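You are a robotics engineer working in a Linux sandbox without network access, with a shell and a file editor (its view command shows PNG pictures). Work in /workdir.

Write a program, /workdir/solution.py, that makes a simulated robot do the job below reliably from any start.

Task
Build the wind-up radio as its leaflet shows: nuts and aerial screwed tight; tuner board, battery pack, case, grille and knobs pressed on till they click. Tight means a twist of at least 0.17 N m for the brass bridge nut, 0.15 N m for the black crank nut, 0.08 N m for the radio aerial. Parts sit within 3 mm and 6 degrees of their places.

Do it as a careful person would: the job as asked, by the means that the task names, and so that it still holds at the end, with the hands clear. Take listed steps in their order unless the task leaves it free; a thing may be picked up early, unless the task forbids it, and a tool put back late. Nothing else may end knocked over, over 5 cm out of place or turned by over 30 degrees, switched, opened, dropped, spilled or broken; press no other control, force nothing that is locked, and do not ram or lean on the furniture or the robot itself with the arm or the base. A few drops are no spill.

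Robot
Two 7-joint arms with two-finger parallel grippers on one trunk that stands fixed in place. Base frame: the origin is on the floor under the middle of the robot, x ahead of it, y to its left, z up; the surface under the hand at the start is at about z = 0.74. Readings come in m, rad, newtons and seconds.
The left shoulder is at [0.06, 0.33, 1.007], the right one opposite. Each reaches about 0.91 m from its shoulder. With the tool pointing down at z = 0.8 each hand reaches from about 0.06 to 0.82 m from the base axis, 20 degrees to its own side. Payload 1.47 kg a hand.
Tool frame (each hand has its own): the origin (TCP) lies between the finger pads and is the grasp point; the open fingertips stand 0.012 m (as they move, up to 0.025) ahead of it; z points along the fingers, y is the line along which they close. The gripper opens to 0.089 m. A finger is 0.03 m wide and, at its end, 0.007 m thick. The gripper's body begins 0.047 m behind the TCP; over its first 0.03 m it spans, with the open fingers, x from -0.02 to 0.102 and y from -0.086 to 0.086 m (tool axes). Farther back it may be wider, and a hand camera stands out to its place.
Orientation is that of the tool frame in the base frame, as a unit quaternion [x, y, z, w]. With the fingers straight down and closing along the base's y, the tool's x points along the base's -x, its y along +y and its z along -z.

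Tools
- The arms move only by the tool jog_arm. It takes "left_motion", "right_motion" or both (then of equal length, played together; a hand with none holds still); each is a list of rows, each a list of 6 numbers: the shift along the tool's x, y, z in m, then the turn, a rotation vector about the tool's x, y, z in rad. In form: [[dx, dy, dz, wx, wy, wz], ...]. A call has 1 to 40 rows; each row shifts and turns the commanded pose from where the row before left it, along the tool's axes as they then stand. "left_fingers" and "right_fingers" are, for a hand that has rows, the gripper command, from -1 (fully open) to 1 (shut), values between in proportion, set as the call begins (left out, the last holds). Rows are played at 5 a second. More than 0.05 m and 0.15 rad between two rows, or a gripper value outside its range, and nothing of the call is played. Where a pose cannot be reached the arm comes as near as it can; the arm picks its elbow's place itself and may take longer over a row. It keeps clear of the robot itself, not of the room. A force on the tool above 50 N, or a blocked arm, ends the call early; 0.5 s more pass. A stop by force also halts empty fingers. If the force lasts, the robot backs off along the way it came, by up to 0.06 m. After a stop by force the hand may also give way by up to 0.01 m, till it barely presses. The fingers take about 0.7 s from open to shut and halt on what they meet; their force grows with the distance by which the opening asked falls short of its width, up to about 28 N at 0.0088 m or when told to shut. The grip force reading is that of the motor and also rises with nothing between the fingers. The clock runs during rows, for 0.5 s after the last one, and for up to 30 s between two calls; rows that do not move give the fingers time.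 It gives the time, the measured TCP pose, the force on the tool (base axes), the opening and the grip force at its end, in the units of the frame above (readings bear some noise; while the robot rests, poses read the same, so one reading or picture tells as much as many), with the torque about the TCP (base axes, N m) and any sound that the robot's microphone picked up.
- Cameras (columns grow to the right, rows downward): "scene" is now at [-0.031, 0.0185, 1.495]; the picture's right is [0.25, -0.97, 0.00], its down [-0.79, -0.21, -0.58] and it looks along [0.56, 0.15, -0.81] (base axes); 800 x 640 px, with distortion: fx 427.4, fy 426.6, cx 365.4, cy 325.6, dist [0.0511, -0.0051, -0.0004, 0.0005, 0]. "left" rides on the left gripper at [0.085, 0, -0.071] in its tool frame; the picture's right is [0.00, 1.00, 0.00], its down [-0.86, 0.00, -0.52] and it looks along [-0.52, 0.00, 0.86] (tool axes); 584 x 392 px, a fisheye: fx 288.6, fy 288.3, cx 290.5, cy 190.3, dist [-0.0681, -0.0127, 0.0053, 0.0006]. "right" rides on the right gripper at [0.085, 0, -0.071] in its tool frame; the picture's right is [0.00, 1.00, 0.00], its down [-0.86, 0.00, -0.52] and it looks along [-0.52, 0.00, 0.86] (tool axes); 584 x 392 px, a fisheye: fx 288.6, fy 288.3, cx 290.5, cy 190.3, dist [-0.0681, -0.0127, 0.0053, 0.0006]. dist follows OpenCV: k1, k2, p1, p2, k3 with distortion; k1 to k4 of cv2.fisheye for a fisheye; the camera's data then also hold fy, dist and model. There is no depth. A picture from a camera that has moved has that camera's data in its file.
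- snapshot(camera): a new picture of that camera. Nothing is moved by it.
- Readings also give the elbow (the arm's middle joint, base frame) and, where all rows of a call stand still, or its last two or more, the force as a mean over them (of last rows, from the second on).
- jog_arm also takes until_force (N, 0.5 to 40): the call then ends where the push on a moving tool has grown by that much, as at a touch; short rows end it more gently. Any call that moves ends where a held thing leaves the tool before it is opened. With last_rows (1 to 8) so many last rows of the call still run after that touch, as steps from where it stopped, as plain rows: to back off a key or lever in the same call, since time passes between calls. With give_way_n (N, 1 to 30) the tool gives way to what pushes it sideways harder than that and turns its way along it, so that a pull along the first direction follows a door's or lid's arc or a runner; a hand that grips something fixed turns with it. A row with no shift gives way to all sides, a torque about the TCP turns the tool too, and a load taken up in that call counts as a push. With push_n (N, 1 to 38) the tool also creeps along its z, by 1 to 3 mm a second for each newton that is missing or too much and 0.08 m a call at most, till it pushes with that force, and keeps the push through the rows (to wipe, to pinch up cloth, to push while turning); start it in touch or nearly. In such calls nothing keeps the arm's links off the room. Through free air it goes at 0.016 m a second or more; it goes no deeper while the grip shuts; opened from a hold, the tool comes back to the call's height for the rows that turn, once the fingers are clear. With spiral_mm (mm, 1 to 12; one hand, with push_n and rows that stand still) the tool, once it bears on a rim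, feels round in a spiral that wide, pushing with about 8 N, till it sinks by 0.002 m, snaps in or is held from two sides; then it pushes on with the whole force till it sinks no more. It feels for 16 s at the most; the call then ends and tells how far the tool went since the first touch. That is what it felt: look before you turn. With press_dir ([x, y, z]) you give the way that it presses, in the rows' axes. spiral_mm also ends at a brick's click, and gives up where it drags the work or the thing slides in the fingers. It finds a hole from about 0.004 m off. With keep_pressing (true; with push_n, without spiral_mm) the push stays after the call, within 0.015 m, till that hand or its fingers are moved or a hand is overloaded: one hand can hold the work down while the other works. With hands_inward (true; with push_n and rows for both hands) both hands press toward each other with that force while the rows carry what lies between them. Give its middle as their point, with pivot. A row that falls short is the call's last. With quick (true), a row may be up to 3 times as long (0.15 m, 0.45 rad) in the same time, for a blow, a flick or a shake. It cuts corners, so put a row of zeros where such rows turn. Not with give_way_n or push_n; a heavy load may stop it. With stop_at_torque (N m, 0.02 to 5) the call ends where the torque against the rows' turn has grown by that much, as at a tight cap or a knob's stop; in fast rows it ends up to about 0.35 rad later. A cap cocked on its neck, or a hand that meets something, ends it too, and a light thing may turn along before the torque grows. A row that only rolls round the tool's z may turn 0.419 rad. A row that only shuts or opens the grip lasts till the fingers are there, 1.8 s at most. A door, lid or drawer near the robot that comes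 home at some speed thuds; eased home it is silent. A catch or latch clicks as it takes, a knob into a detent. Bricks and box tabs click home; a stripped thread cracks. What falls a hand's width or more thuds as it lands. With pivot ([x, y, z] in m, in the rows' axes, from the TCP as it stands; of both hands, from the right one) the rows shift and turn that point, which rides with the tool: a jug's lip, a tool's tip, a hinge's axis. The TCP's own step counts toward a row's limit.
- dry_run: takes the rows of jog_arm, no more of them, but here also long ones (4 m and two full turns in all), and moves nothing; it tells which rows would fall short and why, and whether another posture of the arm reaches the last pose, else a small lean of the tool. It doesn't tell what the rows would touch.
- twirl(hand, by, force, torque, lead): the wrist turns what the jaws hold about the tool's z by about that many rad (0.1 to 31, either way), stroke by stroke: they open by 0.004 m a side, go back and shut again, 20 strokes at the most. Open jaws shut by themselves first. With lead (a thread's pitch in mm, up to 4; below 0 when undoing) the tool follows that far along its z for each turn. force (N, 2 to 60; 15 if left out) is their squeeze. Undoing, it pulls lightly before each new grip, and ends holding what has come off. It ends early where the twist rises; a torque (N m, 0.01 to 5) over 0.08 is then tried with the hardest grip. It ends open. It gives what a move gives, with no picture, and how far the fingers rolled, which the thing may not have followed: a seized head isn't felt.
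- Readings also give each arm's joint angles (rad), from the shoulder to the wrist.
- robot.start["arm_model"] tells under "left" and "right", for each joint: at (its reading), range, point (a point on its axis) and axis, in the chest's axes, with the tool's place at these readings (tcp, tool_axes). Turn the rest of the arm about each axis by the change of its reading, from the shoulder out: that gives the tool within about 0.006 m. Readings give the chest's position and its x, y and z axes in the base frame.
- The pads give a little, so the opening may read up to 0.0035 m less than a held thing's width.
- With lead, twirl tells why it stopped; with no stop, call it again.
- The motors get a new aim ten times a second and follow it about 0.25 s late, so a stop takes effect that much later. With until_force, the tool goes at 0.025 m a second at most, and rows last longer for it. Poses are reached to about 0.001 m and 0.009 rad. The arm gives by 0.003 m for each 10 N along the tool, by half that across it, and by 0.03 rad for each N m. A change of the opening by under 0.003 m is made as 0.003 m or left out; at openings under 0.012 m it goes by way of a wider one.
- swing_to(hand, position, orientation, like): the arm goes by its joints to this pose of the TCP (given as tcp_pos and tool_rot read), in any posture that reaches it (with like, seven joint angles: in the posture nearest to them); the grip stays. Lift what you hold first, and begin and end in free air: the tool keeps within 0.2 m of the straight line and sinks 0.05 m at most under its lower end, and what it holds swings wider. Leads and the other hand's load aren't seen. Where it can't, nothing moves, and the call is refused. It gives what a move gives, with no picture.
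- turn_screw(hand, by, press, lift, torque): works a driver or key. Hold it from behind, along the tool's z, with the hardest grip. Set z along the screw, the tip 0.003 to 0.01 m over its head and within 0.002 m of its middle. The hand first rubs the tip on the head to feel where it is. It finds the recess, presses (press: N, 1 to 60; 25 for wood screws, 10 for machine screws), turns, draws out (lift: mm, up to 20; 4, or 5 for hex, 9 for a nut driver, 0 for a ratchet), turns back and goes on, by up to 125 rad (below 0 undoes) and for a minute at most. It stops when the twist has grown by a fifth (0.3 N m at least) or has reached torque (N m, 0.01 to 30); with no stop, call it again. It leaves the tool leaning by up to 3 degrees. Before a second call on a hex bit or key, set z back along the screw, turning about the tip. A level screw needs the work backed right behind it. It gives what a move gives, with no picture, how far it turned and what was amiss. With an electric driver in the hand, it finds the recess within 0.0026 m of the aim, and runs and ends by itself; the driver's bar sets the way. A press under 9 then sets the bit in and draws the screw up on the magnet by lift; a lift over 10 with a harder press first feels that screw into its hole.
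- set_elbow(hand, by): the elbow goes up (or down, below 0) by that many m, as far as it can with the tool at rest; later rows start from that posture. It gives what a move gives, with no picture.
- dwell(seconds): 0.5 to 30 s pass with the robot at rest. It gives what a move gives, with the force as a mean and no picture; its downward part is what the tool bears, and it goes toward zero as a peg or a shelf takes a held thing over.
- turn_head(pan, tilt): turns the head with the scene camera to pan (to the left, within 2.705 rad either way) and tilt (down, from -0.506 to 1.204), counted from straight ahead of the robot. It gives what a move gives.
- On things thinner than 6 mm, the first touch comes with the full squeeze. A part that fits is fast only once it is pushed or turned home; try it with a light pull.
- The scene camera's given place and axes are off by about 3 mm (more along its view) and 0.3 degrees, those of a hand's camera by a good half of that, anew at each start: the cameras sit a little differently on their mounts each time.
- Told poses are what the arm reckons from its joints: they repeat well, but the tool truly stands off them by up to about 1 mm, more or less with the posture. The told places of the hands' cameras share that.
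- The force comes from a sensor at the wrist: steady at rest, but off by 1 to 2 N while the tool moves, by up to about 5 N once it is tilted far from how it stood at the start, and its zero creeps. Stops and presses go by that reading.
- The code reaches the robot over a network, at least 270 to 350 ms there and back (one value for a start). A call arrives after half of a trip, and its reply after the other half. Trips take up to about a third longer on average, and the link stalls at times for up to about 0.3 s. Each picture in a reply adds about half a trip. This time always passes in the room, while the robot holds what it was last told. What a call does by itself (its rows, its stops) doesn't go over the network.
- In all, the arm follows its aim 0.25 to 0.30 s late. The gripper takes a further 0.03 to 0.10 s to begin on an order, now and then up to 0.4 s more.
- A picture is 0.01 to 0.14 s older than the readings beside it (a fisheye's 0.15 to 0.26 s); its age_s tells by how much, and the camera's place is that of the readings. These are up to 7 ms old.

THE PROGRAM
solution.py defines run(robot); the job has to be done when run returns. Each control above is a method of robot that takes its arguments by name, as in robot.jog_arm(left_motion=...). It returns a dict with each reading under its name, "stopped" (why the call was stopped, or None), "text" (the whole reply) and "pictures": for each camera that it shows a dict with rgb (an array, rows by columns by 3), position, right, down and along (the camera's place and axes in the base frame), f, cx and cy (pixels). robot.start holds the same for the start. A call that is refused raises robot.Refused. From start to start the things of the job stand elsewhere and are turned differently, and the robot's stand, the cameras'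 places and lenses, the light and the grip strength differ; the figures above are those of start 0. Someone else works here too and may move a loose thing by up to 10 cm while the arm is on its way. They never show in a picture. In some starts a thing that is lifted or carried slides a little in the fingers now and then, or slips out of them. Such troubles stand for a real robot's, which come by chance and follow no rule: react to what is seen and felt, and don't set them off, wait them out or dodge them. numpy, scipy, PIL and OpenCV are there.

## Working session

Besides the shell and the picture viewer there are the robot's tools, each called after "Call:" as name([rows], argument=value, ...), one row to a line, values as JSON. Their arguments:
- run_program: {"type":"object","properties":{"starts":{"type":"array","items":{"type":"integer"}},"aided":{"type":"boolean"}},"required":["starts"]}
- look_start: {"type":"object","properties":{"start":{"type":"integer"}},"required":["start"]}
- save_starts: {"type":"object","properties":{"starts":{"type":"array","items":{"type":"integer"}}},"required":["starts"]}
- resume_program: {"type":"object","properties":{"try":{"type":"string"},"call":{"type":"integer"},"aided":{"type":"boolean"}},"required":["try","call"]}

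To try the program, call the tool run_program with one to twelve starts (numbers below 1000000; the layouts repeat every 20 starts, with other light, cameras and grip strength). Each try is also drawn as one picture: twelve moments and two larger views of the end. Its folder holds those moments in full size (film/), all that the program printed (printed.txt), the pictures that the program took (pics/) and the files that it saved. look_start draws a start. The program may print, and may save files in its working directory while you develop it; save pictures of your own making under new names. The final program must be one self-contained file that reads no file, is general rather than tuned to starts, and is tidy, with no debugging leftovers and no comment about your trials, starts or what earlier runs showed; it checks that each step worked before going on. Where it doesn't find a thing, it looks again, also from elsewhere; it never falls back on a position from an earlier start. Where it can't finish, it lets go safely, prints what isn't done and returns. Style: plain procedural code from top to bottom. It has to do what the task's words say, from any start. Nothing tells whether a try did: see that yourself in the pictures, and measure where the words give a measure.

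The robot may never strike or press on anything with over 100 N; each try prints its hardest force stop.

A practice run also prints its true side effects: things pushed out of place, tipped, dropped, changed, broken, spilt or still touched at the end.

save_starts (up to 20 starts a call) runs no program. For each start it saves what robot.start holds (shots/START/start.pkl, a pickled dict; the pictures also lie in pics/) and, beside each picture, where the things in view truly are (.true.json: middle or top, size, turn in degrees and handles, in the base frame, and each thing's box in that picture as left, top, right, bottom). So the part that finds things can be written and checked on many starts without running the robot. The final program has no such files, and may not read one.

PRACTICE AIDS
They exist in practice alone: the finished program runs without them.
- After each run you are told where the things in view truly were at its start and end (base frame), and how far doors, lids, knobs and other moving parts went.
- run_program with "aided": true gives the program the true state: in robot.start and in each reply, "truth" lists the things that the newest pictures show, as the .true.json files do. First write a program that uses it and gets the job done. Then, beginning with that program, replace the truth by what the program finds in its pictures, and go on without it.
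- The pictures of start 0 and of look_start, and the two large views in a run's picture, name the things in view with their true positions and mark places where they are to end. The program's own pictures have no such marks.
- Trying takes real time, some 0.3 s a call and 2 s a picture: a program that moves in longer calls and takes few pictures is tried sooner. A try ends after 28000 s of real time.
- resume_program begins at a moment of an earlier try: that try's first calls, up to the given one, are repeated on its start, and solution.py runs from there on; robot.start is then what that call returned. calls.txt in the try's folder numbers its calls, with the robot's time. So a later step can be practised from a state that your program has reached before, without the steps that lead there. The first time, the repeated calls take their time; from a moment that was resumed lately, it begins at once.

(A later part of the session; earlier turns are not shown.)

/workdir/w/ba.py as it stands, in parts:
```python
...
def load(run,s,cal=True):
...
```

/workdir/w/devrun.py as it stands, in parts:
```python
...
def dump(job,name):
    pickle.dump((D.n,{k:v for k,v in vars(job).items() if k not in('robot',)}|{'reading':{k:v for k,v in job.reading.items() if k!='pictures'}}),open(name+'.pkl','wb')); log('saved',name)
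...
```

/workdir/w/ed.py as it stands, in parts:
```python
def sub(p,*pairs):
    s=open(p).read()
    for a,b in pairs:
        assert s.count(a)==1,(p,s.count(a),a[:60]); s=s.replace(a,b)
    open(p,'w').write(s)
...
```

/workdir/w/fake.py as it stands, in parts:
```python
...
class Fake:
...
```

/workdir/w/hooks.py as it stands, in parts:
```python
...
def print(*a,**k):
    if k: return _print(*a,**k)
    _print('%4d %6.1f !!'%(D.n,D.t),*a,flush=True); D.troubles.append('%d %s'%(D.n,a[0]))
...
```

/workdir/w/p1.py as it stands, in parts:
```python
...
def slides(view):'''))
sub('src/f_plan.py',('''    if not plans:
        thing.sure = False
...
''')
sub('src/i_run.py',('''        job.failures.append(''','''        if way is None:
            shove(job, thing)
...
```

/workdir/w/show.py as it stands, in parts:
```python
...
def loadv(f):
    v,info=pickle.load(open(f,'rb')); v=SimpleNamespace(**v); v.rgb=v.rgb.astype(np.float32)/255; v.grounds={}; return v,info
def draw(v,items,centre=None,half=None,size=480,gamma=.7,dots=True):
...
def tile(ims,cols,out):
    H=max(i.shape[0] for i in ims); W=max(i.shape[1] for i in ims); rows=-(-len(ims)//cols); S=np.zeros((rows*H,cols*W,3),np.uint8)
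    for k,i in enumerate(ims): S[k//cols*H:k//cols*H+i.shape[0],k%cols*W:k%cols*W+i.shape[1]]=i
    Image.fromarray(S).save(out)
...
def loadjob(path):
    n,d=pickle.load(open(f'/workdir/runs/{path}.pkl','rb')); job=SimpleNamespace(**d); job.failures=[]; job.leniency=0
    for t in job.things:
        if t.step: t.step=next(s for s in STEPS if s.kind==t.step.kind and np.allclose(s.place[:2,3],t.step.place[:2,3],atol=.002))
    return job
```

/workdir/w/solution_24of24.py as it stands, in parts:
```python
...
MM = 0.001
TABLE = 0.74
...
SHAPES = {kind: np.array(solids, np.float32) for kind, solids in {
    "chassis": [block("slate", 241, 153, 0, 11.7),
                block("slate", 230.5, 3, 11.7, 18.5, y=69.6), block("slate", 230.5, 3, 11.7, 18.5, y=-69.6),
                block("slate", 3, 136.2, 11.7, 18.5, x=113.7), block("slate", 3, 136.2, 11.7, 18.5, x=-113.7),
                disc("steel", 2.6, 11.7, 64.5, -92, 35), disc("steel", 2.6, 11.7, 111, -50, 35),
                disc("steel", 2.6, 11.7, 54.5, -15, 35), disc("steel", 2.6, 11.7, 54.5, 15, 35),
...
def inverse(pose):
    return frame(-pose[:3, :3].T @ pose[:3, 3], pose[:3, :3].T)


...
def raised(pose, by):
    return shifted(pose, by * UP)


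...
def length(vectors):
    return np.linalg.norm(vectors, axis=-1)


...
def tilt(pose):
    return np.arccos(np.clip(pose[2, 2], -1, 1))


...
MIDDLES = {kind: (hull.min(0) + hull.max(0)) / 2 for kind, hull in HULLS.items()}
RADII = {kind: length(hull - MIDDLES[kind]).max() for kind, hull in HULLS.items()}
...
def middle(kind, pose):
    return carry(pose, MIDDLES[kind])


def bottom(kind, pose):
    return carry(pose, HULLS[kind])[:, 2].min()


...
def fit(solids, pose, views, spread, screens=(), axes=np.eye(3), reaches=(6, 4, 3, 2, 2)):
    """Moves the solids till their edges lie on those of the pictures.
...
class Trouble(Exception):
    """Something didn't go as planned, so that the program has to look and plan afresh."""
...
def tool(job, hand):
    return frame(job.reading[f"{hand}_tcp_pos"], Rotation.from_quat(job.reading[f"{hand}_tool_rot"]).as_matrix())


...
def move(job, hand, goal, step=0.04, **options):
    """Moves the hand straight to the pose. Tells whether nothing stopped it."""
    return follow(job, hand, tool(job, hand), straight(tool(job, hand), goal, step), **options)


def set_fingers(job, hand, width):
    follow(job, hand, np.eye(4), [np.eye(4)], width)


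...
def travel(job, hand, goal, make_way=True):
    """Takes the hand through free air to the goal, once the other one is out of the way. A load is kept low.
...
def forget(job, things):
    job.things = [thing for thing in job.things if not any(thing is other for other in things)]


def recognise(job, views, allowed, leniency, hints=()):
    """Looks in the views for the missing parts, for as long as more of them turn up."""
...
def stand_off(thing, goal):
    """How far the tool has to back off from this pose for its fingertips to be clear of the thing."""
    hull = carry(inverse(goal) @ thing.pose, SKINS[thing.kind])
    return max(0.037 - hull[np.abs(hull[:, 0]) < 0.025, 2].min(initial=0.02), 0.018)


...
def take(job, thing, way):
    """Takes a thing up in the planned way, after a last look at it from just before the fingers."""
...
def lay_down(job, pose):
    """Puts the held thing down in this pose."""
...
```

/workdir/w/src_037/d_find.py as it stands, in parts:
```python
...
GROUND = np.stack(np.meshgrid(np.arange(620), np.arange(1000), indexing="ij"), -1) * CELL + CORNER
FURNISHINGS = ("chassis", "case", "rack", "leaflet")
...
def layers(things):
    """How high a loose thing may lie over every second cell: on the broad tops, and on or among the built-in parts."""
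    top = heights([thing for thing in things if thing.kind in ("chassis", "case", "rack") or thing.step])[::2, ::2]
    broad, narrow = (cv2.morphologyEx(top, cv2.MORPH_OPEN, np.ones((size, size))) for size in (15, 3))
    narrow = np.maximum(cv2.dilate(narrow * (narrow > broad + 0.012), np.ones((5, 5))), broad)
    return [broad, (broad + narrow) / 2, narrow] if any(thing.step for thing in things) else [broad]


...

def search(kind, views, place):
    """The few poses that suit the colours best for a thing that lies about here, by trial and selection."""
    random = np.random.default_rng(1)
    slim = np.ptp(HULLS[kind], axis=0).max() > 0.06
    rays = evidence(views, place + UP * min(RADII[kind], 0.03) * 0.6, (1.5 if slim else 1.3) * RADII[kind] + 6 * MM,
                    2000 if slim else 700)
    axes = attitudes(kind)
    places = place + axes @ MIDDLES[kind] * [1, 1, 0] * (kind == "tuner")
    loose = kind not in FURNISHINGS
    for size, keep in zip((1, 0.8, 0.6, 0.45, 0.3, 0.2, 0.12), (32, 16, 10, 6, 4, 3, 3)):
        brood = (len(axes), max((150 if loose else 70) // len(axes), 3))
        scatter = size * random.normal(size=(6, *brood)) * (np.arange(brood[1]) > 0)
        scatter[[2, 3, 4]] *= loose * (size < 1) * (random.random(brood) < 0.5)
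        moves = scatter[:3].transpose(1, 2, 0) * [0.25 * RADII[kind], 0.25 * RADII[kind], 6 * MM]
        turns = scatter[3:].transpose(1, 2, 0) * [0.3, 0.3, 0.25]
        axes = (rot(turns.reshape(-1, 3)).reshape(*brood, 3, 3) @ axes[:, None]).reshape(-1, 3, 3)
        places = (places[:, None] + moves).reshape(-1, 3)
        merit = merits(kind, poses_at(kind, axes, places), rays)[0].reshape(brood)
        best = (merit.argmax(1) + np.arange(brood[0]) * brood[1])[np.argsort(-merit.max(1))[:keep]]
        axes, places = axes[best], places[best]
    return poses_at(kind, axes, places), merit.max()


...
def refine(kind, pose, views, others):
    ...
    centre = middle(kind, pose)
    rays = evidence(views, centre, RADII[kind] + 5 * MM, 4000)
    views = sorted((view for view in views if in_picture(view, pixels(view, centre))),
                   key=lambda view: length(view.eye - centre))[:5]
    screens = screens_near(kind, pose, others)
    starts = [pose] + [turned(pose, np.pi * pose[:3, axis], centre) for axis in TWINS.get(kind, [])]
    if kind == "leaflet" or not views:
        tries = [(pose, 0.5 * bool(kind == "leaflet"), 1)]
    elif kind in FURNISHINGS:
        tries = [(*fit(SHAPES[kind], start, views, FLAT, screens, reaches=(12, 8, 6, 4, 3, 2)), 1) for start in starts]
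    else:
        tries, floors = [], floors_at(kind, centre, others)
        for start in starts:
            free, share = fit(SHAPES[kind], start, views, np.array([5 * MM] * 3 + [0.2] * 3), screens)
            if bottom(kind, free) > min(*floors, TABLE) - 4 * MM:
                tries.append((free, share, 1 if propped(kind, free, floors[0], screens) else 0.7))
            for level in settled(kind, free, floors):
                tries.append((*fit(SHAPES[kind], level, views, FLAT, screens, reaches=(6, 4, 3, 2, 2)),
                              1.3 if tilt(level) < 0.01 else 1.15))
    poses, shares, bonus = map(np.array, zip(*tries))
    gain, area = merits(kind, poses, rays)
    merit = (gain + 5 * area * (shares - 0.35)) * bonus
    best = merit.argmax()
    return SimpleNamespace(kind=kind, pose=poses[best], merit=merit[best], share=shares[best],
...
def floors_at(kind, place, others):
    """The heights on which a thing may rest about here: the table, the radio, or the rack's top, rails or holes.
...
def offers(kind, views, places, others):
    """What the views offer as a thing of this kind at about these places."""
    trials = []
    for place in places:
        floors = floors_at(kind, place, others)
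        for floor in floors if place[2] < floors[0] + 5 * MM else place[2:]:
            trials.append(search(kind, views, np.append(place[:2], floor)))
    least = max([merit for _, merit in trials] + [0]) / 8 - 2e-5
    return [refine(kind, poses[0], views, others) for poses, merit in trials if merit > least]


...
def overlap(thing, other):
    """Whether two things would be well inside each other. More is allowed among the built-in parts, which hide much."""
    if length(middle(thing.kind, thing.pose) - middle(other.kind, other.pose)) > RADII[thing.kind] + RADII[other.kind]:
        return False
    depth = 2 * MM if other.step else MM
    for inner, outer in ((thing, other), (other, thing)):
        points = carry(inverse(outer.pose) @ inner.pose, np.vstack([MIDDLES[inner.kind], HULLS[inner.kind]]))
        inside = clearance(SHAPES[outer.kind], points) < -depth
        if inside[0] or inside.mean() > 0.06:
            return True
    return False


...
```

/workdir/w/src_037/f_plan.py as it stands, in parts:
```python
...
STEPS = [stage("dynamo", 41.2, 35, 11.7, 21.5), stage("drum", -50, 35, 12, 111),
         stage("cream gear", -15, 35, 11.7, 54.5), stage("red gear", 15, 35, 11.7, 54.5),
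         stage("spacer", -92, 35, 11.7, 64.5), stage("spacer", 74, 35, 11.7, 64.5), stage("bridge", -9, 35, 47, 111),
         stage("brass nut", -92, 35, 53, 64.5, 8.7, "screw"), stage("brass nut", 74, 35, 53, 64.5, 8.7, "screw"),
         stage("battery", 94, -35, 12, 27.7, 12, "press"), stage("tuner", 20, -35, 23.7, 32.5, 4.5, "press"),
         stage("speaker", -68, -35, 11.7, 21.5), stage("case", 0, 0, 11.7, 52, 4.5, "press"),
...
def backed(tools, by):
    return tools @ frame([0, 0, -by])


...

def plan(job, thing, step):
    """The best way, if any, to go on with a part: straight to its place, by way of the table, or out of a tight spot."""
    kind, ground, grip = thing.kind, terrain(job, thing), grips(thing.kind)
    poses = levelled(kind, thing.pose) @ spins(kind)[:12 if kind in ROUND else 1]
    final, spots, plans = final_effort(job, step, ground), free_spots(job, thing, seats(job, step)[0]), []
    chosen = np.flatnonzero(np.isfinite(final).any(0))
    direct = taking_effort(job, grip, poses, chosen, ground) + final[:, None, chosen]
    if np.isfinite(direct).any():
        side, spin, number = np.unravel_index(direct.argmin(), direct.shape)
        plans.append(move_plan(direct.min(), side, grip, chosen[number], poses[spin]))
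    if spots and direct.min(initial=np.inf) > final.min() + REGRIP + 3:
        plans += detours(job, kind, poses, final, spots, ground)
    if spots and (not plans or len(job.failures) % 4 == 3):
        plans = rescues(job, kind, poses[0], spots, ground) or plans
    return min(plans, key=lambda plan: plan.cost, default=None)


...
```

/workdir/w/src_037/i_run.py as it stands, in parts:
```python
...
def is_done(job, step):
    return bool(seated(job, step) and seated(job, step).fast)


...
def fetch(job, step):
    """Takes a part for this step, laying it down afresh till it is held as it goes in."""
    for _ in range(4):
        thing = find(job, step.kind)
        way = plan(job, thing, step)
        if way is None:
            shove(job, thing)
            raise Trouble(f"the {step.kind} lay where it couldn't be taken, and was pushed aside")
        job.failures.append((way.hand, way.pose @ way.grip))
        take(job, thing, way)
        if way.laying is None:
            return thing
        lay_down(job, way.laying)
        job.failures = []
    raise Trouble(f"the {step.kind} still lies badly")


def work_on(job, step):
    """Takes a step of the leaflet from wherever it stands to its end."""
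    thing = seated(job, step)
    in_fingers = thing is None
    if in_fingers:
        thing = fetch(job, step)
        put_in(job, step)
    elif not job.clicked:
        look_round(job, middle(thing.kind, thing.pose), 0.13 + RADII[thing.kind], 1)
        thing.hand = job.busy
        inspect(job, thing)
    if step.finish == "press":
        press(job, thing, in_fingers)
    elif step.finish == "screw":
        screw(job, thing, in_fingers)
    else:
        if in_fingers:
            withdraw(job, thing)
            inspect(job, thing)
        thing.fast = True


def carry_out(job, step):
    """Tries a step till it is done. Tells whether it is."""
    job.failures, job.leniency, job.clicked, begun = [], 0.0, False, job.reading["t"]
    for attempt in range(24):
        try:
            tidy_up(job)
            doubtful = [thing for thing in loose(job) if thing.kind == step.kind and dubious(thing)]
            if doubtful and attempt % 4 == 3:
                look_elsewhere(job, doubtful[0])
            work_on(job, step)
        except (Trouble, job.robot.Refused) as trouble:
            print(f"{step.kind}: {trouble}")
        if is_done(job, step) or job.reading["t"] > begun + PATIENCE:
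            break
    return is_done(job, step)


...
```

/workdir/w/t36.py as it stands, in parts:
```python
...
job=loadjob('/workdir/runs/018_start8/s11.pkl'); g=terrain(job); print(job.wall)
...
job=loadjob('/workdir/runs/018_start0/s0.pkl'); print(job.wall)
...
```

```bash
cd /workdir/w; sed -n '1,30p' src/d_find.py; sed -n '60,116p' src/c_fit.py; cat show.py; for s in 303 305 307 309 313 319; do echo $s $(ls ../runs/041_start$s/v | grep look0 | awk -F_ -v n=$(grep "DROP case" ../runs/041_start$s/log.txt | awk '{print $1}') '$1+0>n' | head -3); done
```

```text
# ---------------------------------------------------------------------------------------------------- finding

CELL = 2 * MM
CORNER = np.array([-0.1, -0.9])
GROUND = np.stack(np.meshgrid(np.arange(620), np.arange(1000), indexing="ij"), -1) * CELL + CORNER
FURNISHINGS = ("chassis", "case", "rack", "leaflet")
AERIAL_IN_RACK = frame([0.1, 0.052, 5 * MM])
LEAFLET_LEAN = np.radians(60)
FLAT = np.array([8 * MM, 8 * MM, 0.5 * MM, 1e-4, 1e-4, 0.1])
TWINS = {"chassis": [2], "case": [2], "rack": [2], "bridge": [2], "tuner": [2],
         "brass nut": [0], "black nut": [0], "knob": [0], "grille": [0], "cream gear": [0]}
TELLTALES = {"drum": ["grey", "brass"], "speaker": ["black", "steel"], "dynamo": ["black", "steel", "brass"],
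             "aerial": ["black"], "tuner": ["green", "brass"]}
# The ways in which a thing rests on a flat top, as turns in degrees about its x and y.
RESTS = {"dynamo": [(0, 90), (0, 128), (0, 180)], "red gear": [(0, 64), (0, 180)], "drum": [(0, 105)],
         "cream gear": [(0, 46), (0, 125), (0, 180)], "spacer": [(0, 90)], "speaker": [(0, 74), (0, 180)],
         "knob": [(0, 90), (0, 180)], "brass nut": [(0, 90), (0, 180)], "black nut": [(0, 90), (0, 180)],
         "grille": [(0, 180)], "aerial": [(0, 93)], "crank": [(90, 0), (-90, 0), (0, 160)],
         "tuner": [(109, 0), (-101, 0), (90, 0), (0, 90), (0, -90)], "bridge": [(90, 0)],
         "battery": [(0, 90), (90, 0), (0, 180)]}


def cells(points):
    index = np.rint((points[..., :2] - CORNER) / CELL).astype(int)
    return np.clip(index[..., 0], 0, GROUND.shape[0] - 1), np.clip(index[..., 1], 0, GROUND.shape[1] - 1)


def shades(view):
    change = length(profile[:, 4:] - profile[:, :-4])
    peak = (change[:, 1:-1] >= change[:, :-2]) & (change[:, 1:-1] > change[:, 2:])
    merit = peak * np.sqrt(change[:, 1:-1]) * np.exp(-(offsets[3:-3] / reach) ** 2)
    best, rows = merit.argmax(1) + 1, np.arange(len(points))
    before, top, after = (change[rows, best + i] for i in (-1, 0, 1))
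    gap = offsets[best + 2] + np.clip(0.25 * (after - before) / (2 * top - before - after + 1e-9), -0.25, 0.25)
    return points, normals, gap, (merit.max(1) > 0) * top ** 2 / (top ** 2 + 0.06 ** 2)


def fit(solids, pose, views, spread, screens=(), axes=np.eye(3), reaches=(6, 4, 3, 2, 2)):
    """Moves the solids till their edges lie on those of the pictures.

    spread tells how far the pose may be off, along and about the given axes. Gives the pose and the share of the
    edges that were found where they should be."""
    pivot = edges(solids, 0.01)[0].mean(0)
    guess, share = pose, 0.0
    for reach in reaches:
        centre, rows, gaps, clarity = carry(pose, pivot), [], [], []
        for view in views:
            points, normals, gap, clear = find_edges(view, solids, pose, [*view.screens, *screens], reach)
            places = pixels(view, points)
            slopes = np.stack([((pixels(view, points + 1e-5 * axis) - places) * normals).sum(1) for axis in np.eye(3)], 1)
            rows.append(np.hstack([slopes @ axes, np.cross(points - centre, slopes) @ axes]) / 1e-5 * spread)
            gaps.append(gap)
            clarity.append(clear)
        rows, gaps, clarity = np.concatenate(rows), np.concatenate(gaps), np.concatenate(clarity)
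        if len(gaps) < 12:
            return pose, 0.0
        drift = np.concatenate([(centre - carry(guess, pivot)) @ axes, rotvec(pose @ inverse(guess)) @ axes]) / spread
        step = np.zeros(6)
        for _ in range(5):
            weight = min(1.0, 40 / len(gaps)) * clarity / (1 + ((gaps - rows @ step) / (reach / 4)) ** 2)
            step = np.linalg.solve(rows.T * weight @ rows + np.eye(6), rows.T * weight @ gaps - drift)
        share = np.mean(clarity * (np.abs(gaps - rows @ step) < 0.8))
        step *= spread
        pose = shifted(turned(pose, axes @ step[3:], centre), axes @ step[:3])
    return pose, share


def make_view(picture, width, offset):
    """A hand camera's picture with all that is needed to measure in it; offset corrects the camera's place."""
    left, _, right = np.linalg.svd(np.array([picture["right"], picture["down"], picture["along"]]))
    tool = frame(picture["position"], (left @ right).T) @ inverse(CAMERA)
    return SimpleNamespace(rgb=picture["rgb"].astype(np.float32) / 255, axes=left @ right, tool=tool,
                           eye=picture["position"] + tool[:3, :3] @ offset, dist=np.array(picture["dist"]),
                           focus=np.array([picture["f"], picture["fy"]]),
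                           centre=np.array([picture["cx"], picture["cy"]]) - 0.5,
                           width=width, grounds={}, screens=[(np.vstack([fingers(width), knuckles(width)]), tool)])


def camera_error(view):
    """How far the camera truly sits from where the view has it (tool axes), by the fingers in its picture."""
    bare = SimpleNamespace(**{**vars(view), "screens": [(knuckles(view.width), view.tool)]})
    starts = [view.tool @ frame(np.array(shift) * MM) for shift in [(0, 0, 0), *itertools.product((-3, 3), repeat=3)]]
    pose, _ = max((fit(fingers(view.width), start, [bare], np.array([4 * MM] * 3 + [1e-5] * 3), reaches=(10, 8, 6, 4, 3, 2, 2))
                   for start in starts), key=lambda found: found[1])
    return (view.tool[:3, 3] - pose[:3, 3]) @ view.tool[:3, :3]
from lib import *
import fnmatch
def loadv(f):
    v,info=pickle.load(open(f,'rb')); v=SimpleNamespace(**v); v.rgb=v.rgb.astype(np.float32)/255; v.grounds={}; return v,info
def draw(v,items,centre=None,half=None,size=480,gamma=.7,dots=True):
    im=(255*np.clip(v.rgb,0,1)**gamma).astype(np.uint8)
    if centre is None: x0=y0=0; z=size/im.shape[1]; W,H=size,int(im.shape[0]*z)
    else:
        c=pixels(v,centre); h=half/length(centre-v.eye)*v.focus[0]; z=size/2/h; x0,y0=c-h; W=H=size
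    im=cv2.warpAffine(im,np.array([[z,0,-x0*z],[0,z,-y0*z]],float),(W,H),flags=cv2.INTER_CUBIC)
    cols=[(255,0,255),(0,255,255),(255,255,0),(0,255,0)]
    for i,(solids,pose) in enumerate(items if dots else []):
        pts,_=edges(solids,.0018,carry(inverse(pose),v.eye)); pts=carry(pose,pts)
        pts=pts[unhidden(v,pts,[*items,v.screens[0]])]
        for p in pixels(v,pts): cv2.circle(im,(int((p[0]-x0)*z*16),int((p[1]-y0)*z*16)),10,cols[i%4],-1,cv2.LINE_AA,4)
    return im
def tile(ims,cols,out):
    H=max(i.shape[0] for i in ims); W=max(i.shape[1] for i in ims); rows=-(-len(ims)//cols); S=np.zeros((rows*H,cols*W,3),np.uint8)
    for k,i in enumerate(ims): S[k//cols*H:k//cols*H+i.shape[0],k%cols*W:k%cols*W+i.shape[1]]=i
    Image.fromarray(S).save(out)
if __name__=='__main__':
    run=sys.argv[1]; opt=dict(a.split('=') for a in sys.argv[2:] if '=' in a); ims=[]; size=int(opt.get('size',440)); half=float(opt.get('half',45))*MM; dots=opt.get('dots','1')=='1'
    for pat in [a for a in sys.argv[2:] if '=' not in a]:
        for f in sorted(glob.glob(f'/workdir/runs/{run}/v/{pat}*.pkl')):
            v,i=loadv(f); c=None
            if 'solids' in i:
                items=[(i['solids'],i['after'] if not isinstance(i['after'],Exception) else i['before'])]
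                if i['load']: k,_,h=i['load']; items.append((SHAPES[k],v.tool@h)); c=carry(v.tool@h,[0,0,0.003])
            elif 'things' in i: items=[(SHAPES[k],P) for k,P in i['things'] if length(P[:2,3]-v.eye[:2])<.35]
            elif 'kind' in i: items=[(SHAPES[i['kind']],i['after'])]; c=middle(i['kind'],i['after'])
            else: items=[]
            im=draw(v,items,c if half else None,half,size,dots=dots); cv2.putText(im,os.path.basename(f)[:-4],(4,14),0,.5,(255,255,255),1); ims.append(im)
    tile(ims,int(opt.get('cols',3)),'a.png')
def loadjob(path):
    n,d=pickle.load(open(f'/workdir/runs/{path}.pkl','rb')); job=SimpleNamespace(**d); job.failures=[]; job.leniency=0
    for t in job.things:
        if t.step: t.step=next(s for s in STEPS if s.kind==t.step.kind and np.allclose(s.place[:2,3],t.step.place[:2,3],atol=.002))
    return job
303 0580_look0.pkl 0589_look0.pkl 0620_look0.pkl
305 0631_look0.pkl 0641_look0.pkl 0669_look0.pkl
307 0671_look0.pkl 0680_look0.pkl 0708_look0.pkl
309 0652_look0.pkl 0661_look0.pkl 0692_look0.pkl
313 0769_look0.pkl 0778_look0.pkl 0808_look0.pkl
319 1020_look0.pkl 1030_look0.pkl 1058_look0.pkl
```

View /workdir/w/a.png

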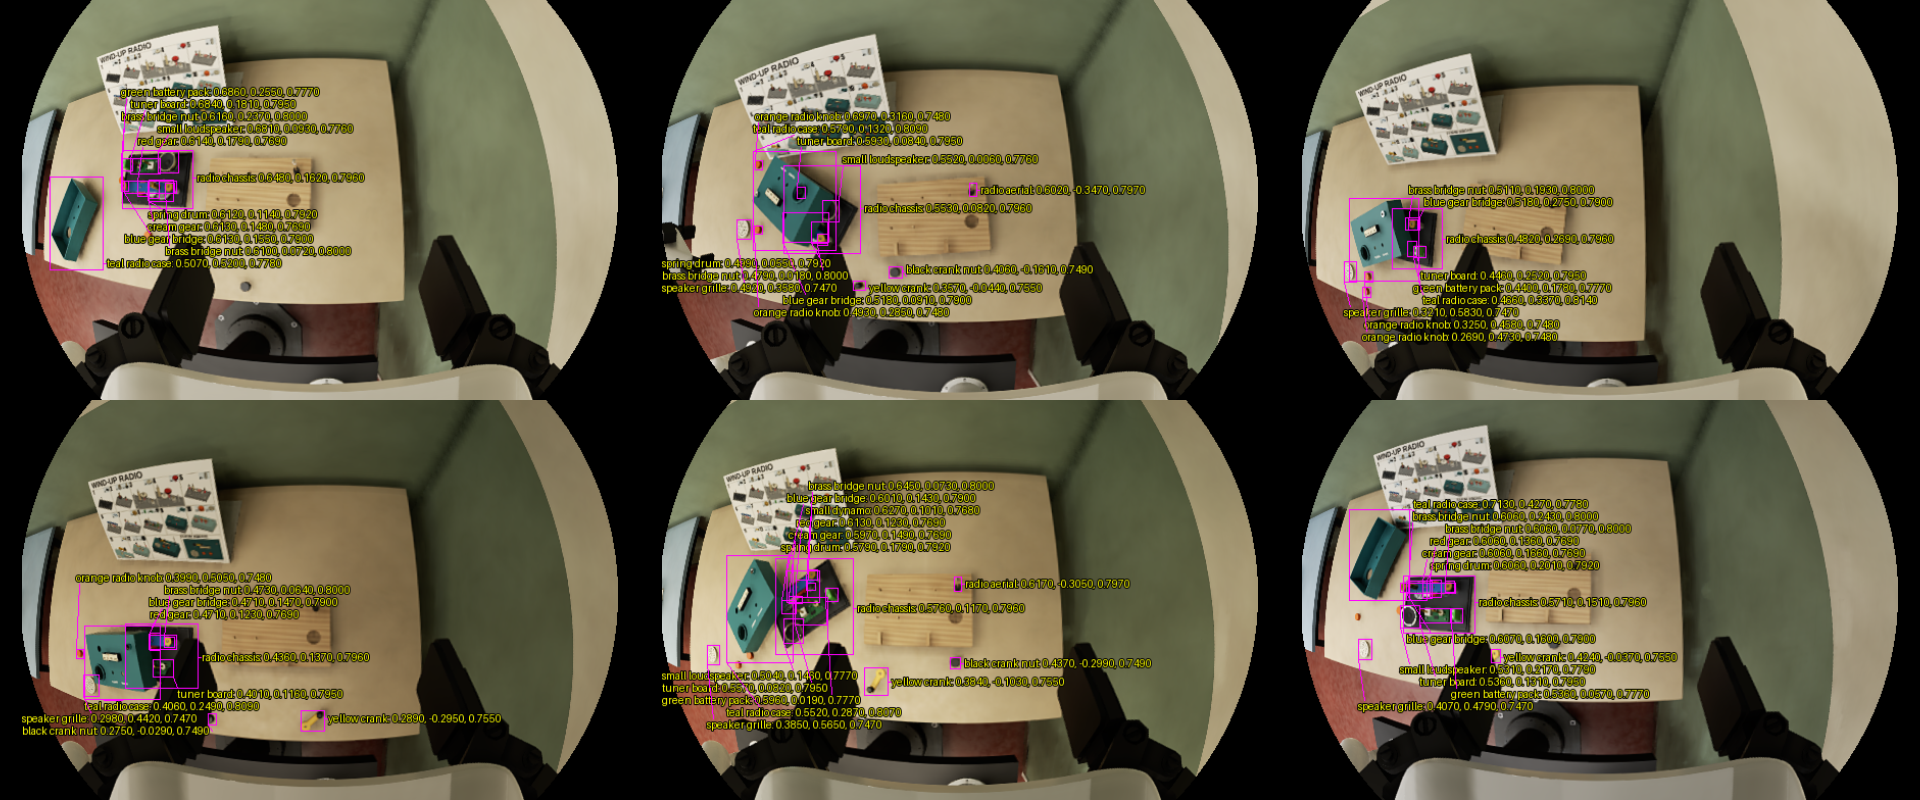

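```bash
cd /workdir/w; cat > e2.py <<'E'
from ed import *
p='src/d_find.py'
sub(p,('''def search(kind, views, place):
''','''def stands_flat(kind, others):
    """Whether a thing can be counted on to stand flat on the table. Once building has begun, the case may have fallen."""
    return kind in FURNISHINGS and not (kind == "case" and any(other.step for other in others))


def search(kind, views, place, loose):
'''),
('''    loose = kind not in FURNISHINGS
    for size''','''    for size'''),
('''    elif kind in FURNISHINGS:
        tries = [(*fit''','''    elif stands_flat(kind, others):
        tries = [(*fit'''),
('''        tries, floors = [], floors_at(kind, centre, others)
        for start in starts:
            free, share = fit(SHAPES[kind], start, views, np.array([5 * MM] * 3 + [0.2] * 3), screens)
''','''        tries, floors = [], floors_at(kind, centre, others)
        reaches = (24, 16, 12, 8) * (kind == "case") + (6, 4, 3, 2, 2)
        for start in starts:
            free, share = fit(SHAPES[kind], start, views, np.array([5 * MM] * 3 + [0.2] * 3), screens, reaches=reaches)
'''),
('''np.append(place[:2], floor)))''','''np.append(place[:2], floor), not stands_flat(kind, others)))'''),
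('''More is allowed among the built-in parts, which hide much."""
''','''More is allowed among the built-in parts, which hide much.

    The case is hollow, so anything may be inside it."""
    if thing.kind == "case":
        return False
'''))
E
python3 e2.py; cat > t84.py <<'E'
from show import *
ims=[]
for a in sys.argv[1:]:
    s,n=a.split(':'); run=f'041_start{s}'; job=loadjob(run+'/drop12'); t=job.held; job.held=None
    pose=tool(job,t.hand)@t.in_hand; pose=raised(pose,TABLE-bottom('case',pose)); forget(job,[t])
    views=[loadv(f)[0] for f in sorted(glob.glob(f'../runs/{run}/v/{int(n):04d}_look*.pkl'))]
    place=middle('case',pose); t0=time.time(); k=len(job.things)
    recognise(job,views,job.open_ground&(length(GROUND-place[:2])<.06+RADII['case']),0,[('case',pose)])
    new=job.things[k:]; print(a,'%.0fs'%(time.time()-t0),[(x.kind,(middle(x.kind,x.pose)*1e3).round(),round(np.degrees(tilt(x.pose))),round(np.degrees(np.arctan2(x.pose[1,0],x.pose[0,0]))),round(x.colour,2),round(x.share,2)) for x in new])
    ims+=[draw(v,[(SHAPES[x.kind],x.pose) for x in new],size=500) for v in views[:3]]
    pickle.dump([(x.kind,x.pose) for x in new],open(f'case{s}.pkl','wb'))
tile(ims,3,f'a{sys.argv[1][:3]}.png')
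E
python3 t84.py 305:631 307:671 & python3 t84.py 309:652 313:769; wait; python3 -c "
from PIL import Image
a,b=Image.open('a305.png'),Image.open('a309.png'); W=Image.new('RGB',(a.width,a.height*2)); W.paste(a,(0,0)); W.paste(b,(0,a.height)); W.save('a.png')"
```

```text
309:652 7s [('case', array([457., 206., 823.]), 19, -70, np.float32(2.23), np.float32(0.75))]
313:769 7s [('case', array([595., 254., 810.]), 26, -54, np.float32(2.05), np.float32(0.68))]
305:631 7s [('case', array([579., 132., 809.]), 14, 62, np.float32(2.22), np.float32(0.64))]
307:671 7s [('case', array([478., 338., 813.]), 18, -86, np.float32(2.19), np.float32(0.7))]
```

View /workdir/w/a.png

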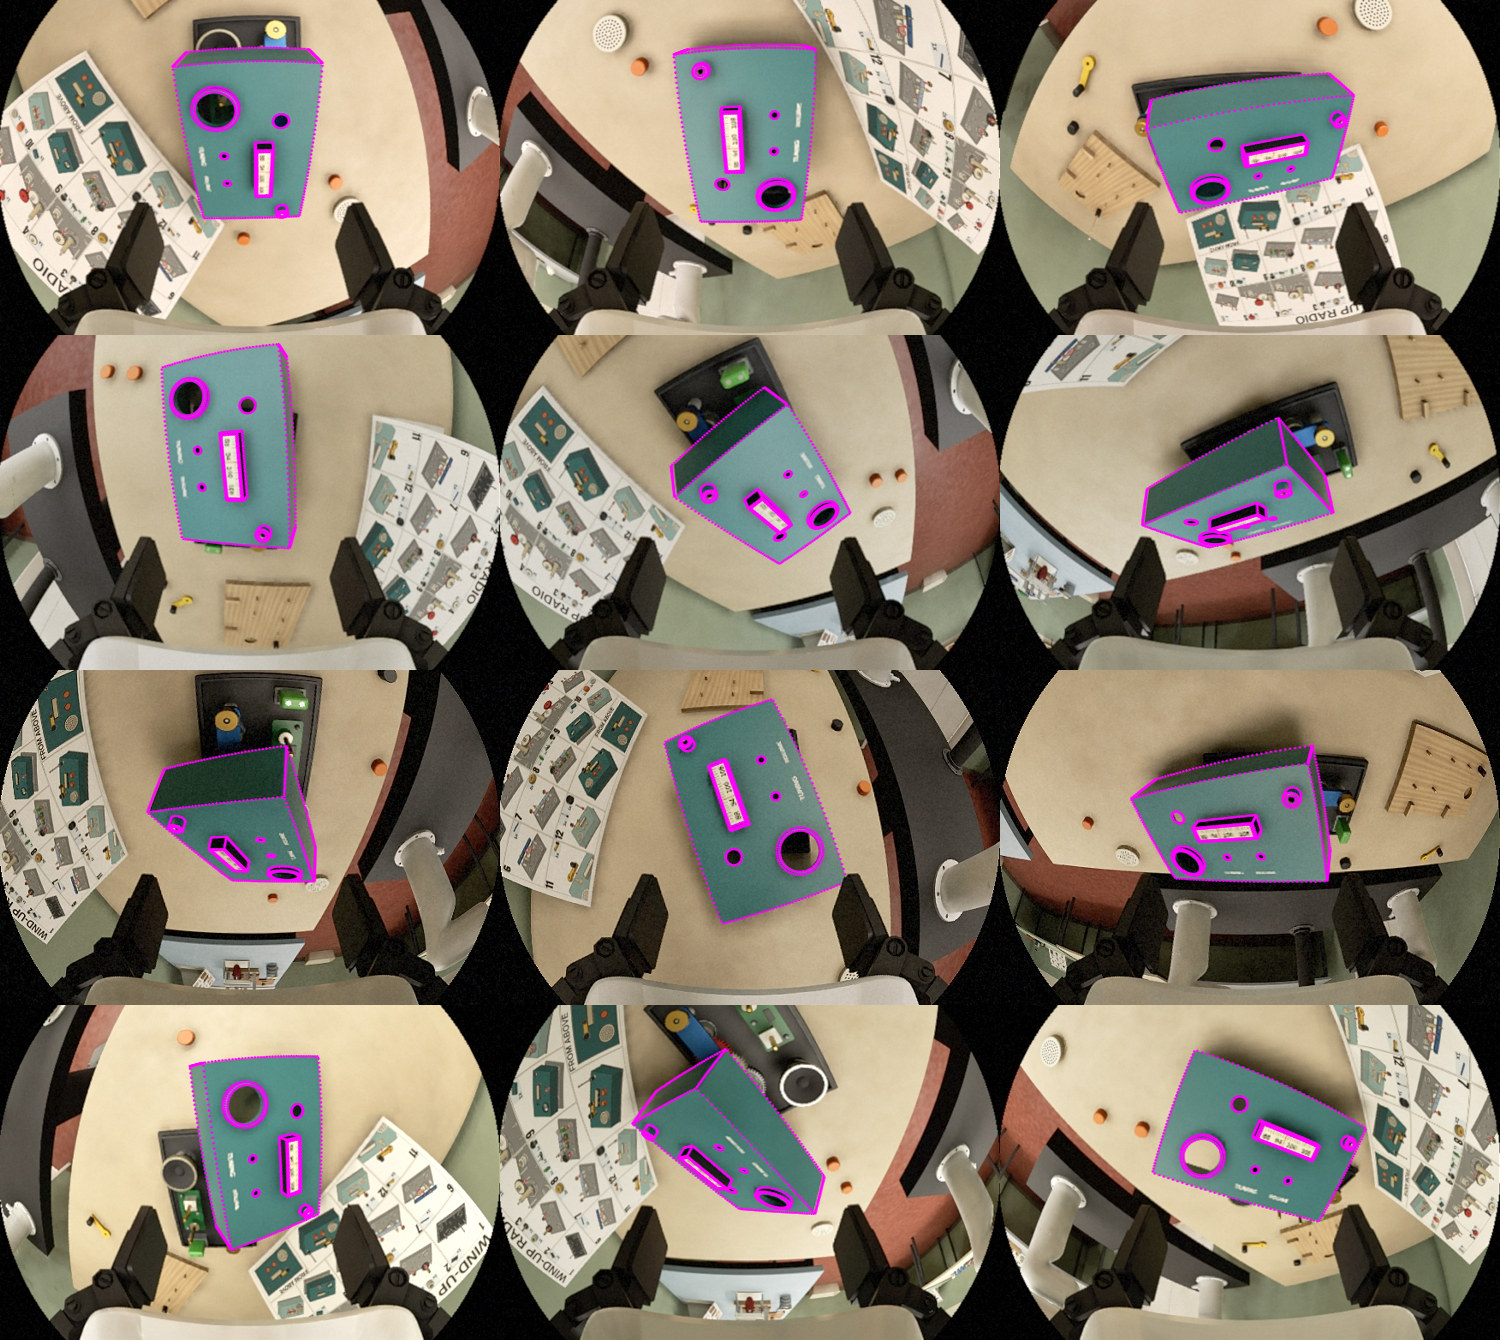

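```bash
cd /workdir/w; cat > e3.py <<'E'
from ed import *
sub('src/f_plan.py',('''def plan(job, thing, step):
''','''def fallen_case(thing):
    """Whether this is the case, and it lies on something other than the table."""
    return thing.kind == "case" and middle("case", thing.pose)[2] > TABLE + MIDDLES["case"][2] + 6 * MM


def plan(job, thing, step):
'''),
('''    chosen = np.flatnonzero(np.isfinite(final).any(0))
    direct =''','''    chosen = np.flatnonzero(np.isfinite(final).any(0) & (not fallen_case(thing)))
    direct ='''))
sub('src/i_run.py',('''        take(job, thing, way)
        if way.laying is None:
            return thing
        lay_down(job, way.laying)
        job.failures = []
''','''        fallen = fallen_case(thing)
        take(job, thing, way)
        if way.laying is None:
            return thing
        lay_down(job, way.laying)
        job.failures = []
        if fallen:
            speaker = next(other for other in job.things if other.kind == "speaker")
            speaker.step, speaker.sure, job.chassis.sure = None, False, False
            raise Trouble("the case had fallen and may have knocked the speaker, which is set in again")
'''),
('''    """Tries a step till it is done. Tells whether it is."""''','''    """Tries a step till it is done, after any earlier one that has come undone. Tells whether it is."""'''),
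('''            work_on(job, step)
''','''            work_on(job, next(first for first in STEPS if not is_done(job, first)))
'''))
E
python3 e3.py; cat > t85.py <<'E'
from fake import *
for s in (305,307,309,313):
    job=loadjob(f'041_start{s}/drop12'); t=job.held; job.held=None; t.pose=pickle.load(open(f'case{s}.pkl','rb'))[0][1]; t.sure=True
    job.robot=R=Fake(job); t0=time.time(); w=plan(job,t,STEPS[12])
    if w is None: print(s,'no plan'); continue
    h=w.hand; G=w.pose@w.grip; print(s,fallen_case(t),h,round(w.cost,1),w.gap,w.laying[:3,3],round(np.degrees(tilt(w.laying))),'%.0fs'%(time.time()-t0))
    t.hand,t.width=h,w.width; set_fingers(job,h,w.width+2*w.gap)
    try:
        travel(job,h,backed(G,stand_off(t,G))); move(job,h,G); t.in_hand=inverse(w.grip); job.held=t; set_fingers(job,h,0); move(job,h,raised(G,.025)); travel(job,h,raised(w.laying,.025)@w.grip); print(R.log)
    except Trouble as e: print(e,R.log)
E
python3 t85.py; sed -n '/DROP cream/,$p' ../runs/041_start316/log.txt | grep -E "DROP|!!|recognised|plan|shoving|refit" | cut -c1-190 | head -14
```

```text
305 True left 7.9 0.005 [0.58 0.45 0.74] 0 1s
['j1', 'S', 'j4', 'j1', 'j1', 'j1', 'j14']
307 True left 7.8 0.005 [0.53 0.54 0.74] 0 1s
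['j1', 'j5', 'j1', 'j1', 'j1', 'j11']
309 True left 7.6 0.005 [0.52 0.34 0.74] 0 1s
['j1', 'j6', 'j1', 'j1', 'j1', 'j15']
313 True left 8.5 0.005 [0.38 0.1  0.74] 0 2s
['j1', 'S', 'j4', 'j1', 'j1', 'j1', 'j15']
 136  268.4 DROP cream gear [-46.  42. 146.]
 138  271.1 !! cream gear: the cream gear slipped out of the fingers
 155  292.8 recognised missing ['cream gear']
 170  312.5 recognised red gear[505. 110. 756.] tilt180 c2.2 s0.48?; cream gear[403. 228. 758.] tilt46 c0.9 s0.45?; missing []
 187  336.8 recognised tuner[395. 223. 749.] tilt109 c1.4 s0.57?; missing ['cream gear']
 200  359.8 recognised battery[425. 104. 747.] tilt90 c2.2 s0.58?; tuner[395. 224. 749.] tilt109 c1.5 s0.47?; crank[347. 118. 755.] tilt0 c1.9 s0.71?; brass nut[433. 321. 747.] tilt0 c2.2 s0
 216  390.7 recognised tuner[395. 223. 748.] tilt109 c1.6 s0.60?; missing ['cream gear']
 226  411.3 recognised tuner[395. 223. 749.] tilt109 c1.6 s0.49?; battery[423. 103. 747.] tilt90 c2.2 s0.57?; crank[347. 117. 755.] tilt0 c2.0 s0.66?; brass nut[432. 321. 747.] tilt0 c2.3 s0
 255  471.8 recognised missing ['cream gear']
 255  471.8 recognised missing ['cream gear']
 273  520.6 recognised speaker[813. -85. 765.] tilt0 c2.0 s0.54?; missing ['cream gear']
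 291  553.2 recognised tuner[397. 223. 751.] tilt109 c1.5 s0.63?; missing ['cream gear']
 291  553.2 recognised missing ['cream gear']
 291  553.2 recognised missing ['cream gear']
```

```bash
cd /workdir/w; ls src; diff -r src src_037 | head -200; cat exp_drop2.py; cat stub.py
```

```text
a_models.py
b_geom.py
c_fit.py
d_find.py
e_arm.py
f_plan.py
g_look.py
h_work.py
i_run.py
diff -r src/d_find.py src_037/d_find.py
234,239c234
< def stands_flat(kind, others):
<     """Whether a thing can be counted on to stand flat on the table. Once building has begun, the case may have fallen."""
<     return kind in FURNISHINGS and not (kind == "case" and any(other.step for other in others))
< 
< 
< def search(kind, views, place, loose):
---
> def search(kind, views, place):
246a242
>     loose = kind not in FURNISHINGS
319c315
<     elif stands_flat(kind, others):
---
>     elif kind in FURNISHINGS:
323d318
<         reaches = (24, 16, 12, 8) * (kind == "case") + (6, 4, 3, 2, 2)
325c320
<             free, share = fit(SHAPES[kind], start, views, np.array([5 * MM] * 3 + [0.2] * 3), screens, reaches=reaches)
---
>             free, share = fit(SHAPES[kind], start, views, np.array([5 * MM] * 3 + [0.2] * 3), screens)
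357c352
<             trials.append(search(kind, views, np.append(place[:2], floor), not stands_flat(kind, others)))
---
>             trials.append(search(kind, views, np.append(place[:2], floor)))
369,373c364
<     """Whether two things would be well inside each other. More is allowed among the built-in parts, which hide much.
< 
<     The case is hollow, so anything may be inside it."""
<     if thing.kind == "case":
<         return False
---
>     """Whether two things would be well inside each other. More is allowed among the built-in parts, which hide much."""
diff -r src/f_plan.py src_037/f_plan.py
199,203d198
< def fallen_case(thing):
<     """Whether this is the case, and it lies on something other than the table."""
<     return thing.kind == "case" and middle("case", thing.pose)[2] > TABLE + MIDDLES["case"][2] + 6 * MM
< 
< 
209c204
<     chosen = np.flatnonzero(np.isfinite(final).any(0) & (not fallen_case(thing)))
---
>     chosen = np.flatnonzero(np.isfinite(final).any(0))
diff -r src/i_run.py src_037/i_run.py
39d38
<         fallen = fallen_case(thing)
45,48d43
<         if fallen:
<             speaker = next(other for other in job.things if other.kind == "speaker")
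<             speaker.step, speaker.sure, job.chassis.sure = None, False, False
<             raise Trouble("the case had fallen and may have knocked the speaker, which is set in again")
75c70
<     """Tries a step till it is done, after any earlier one that has come undone. Tells whether it is."""
---
>     """Tries a step till it is done. Tells whether it is."""
83c78
<             work_on(job, next(first for first in STEPS if not is_done(job, first)))
---
>             work_on(job, step)
PATIENCE=650
START=int(os.getcwd().split('start')[1])
D.rng=np.random.default_rng(START+1000); D.dropped=set()
def _drop(job,st):
    i=[s is st for s in STEPS].index(True); t=job.held
    if i in D.dropped: return
    D.dropped.add(i)
    p=(.06 if i<12 else 1 if i==12 else .5) if START%2 else (0 if i==12 else .28)
    if D.rng.random()>p: return
    tools=seats(job,st)@inverse(t.in_hand); n,h=best_tool(job,tools,[t.hand],t.width,st.entry+.025); g=terrain(job)
    back=unit((tool(job,h)-tools[n])[:2,3])
    for _ in range(30):
        off=back*D.rng.uniform(0,.16 if i==12 else .08)+D.rng.normal(size=2)*.004
        G=shifted(tools[n],np.r_[off,st.entry+.025])
        while headroom(job,h,[G],g)<.012 and G[2,3]<1.1: G=raised(G,.01)
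        if (i==12 or on_radio(job,SimpleNamespace(kind=t.kind,pose=G@t.in_hand))) and postures(job,h,G[None],g)[1][0]<5: break
    travel(job,h,G); log('DROP',t.kind,carry(inverse(job.chassis.pose)@G@t.in_hand,MIDDLES[t.kind])*1e3//1); D.troubles.append('DROP'); dump(job,'drop%d'%i)
    set_fingers(job,h,t.width+.008); set_fingers(job,h,0)
    if job.held: job.held=None; t.pose=G@t.in_hand; t.sure=False; withdraw(job,t); raise Trouble('dropped')
wrap('put_in',_drop)
def experiment(robot):
    job=new_job(robot)
    if take_stock(job):
        for step in STEPS:
            if D.t>2100 or not carry_out(job,step): break
    dump(job,'end'); leave(job)
    say('undone',[s.kind for s in STEPS if not is_done(job,s)][:2],len(D.troubles),D.troubles.count('DROP'))
import sys
sys.path.insert(0, '/workdir/w')
from devrun import run
```

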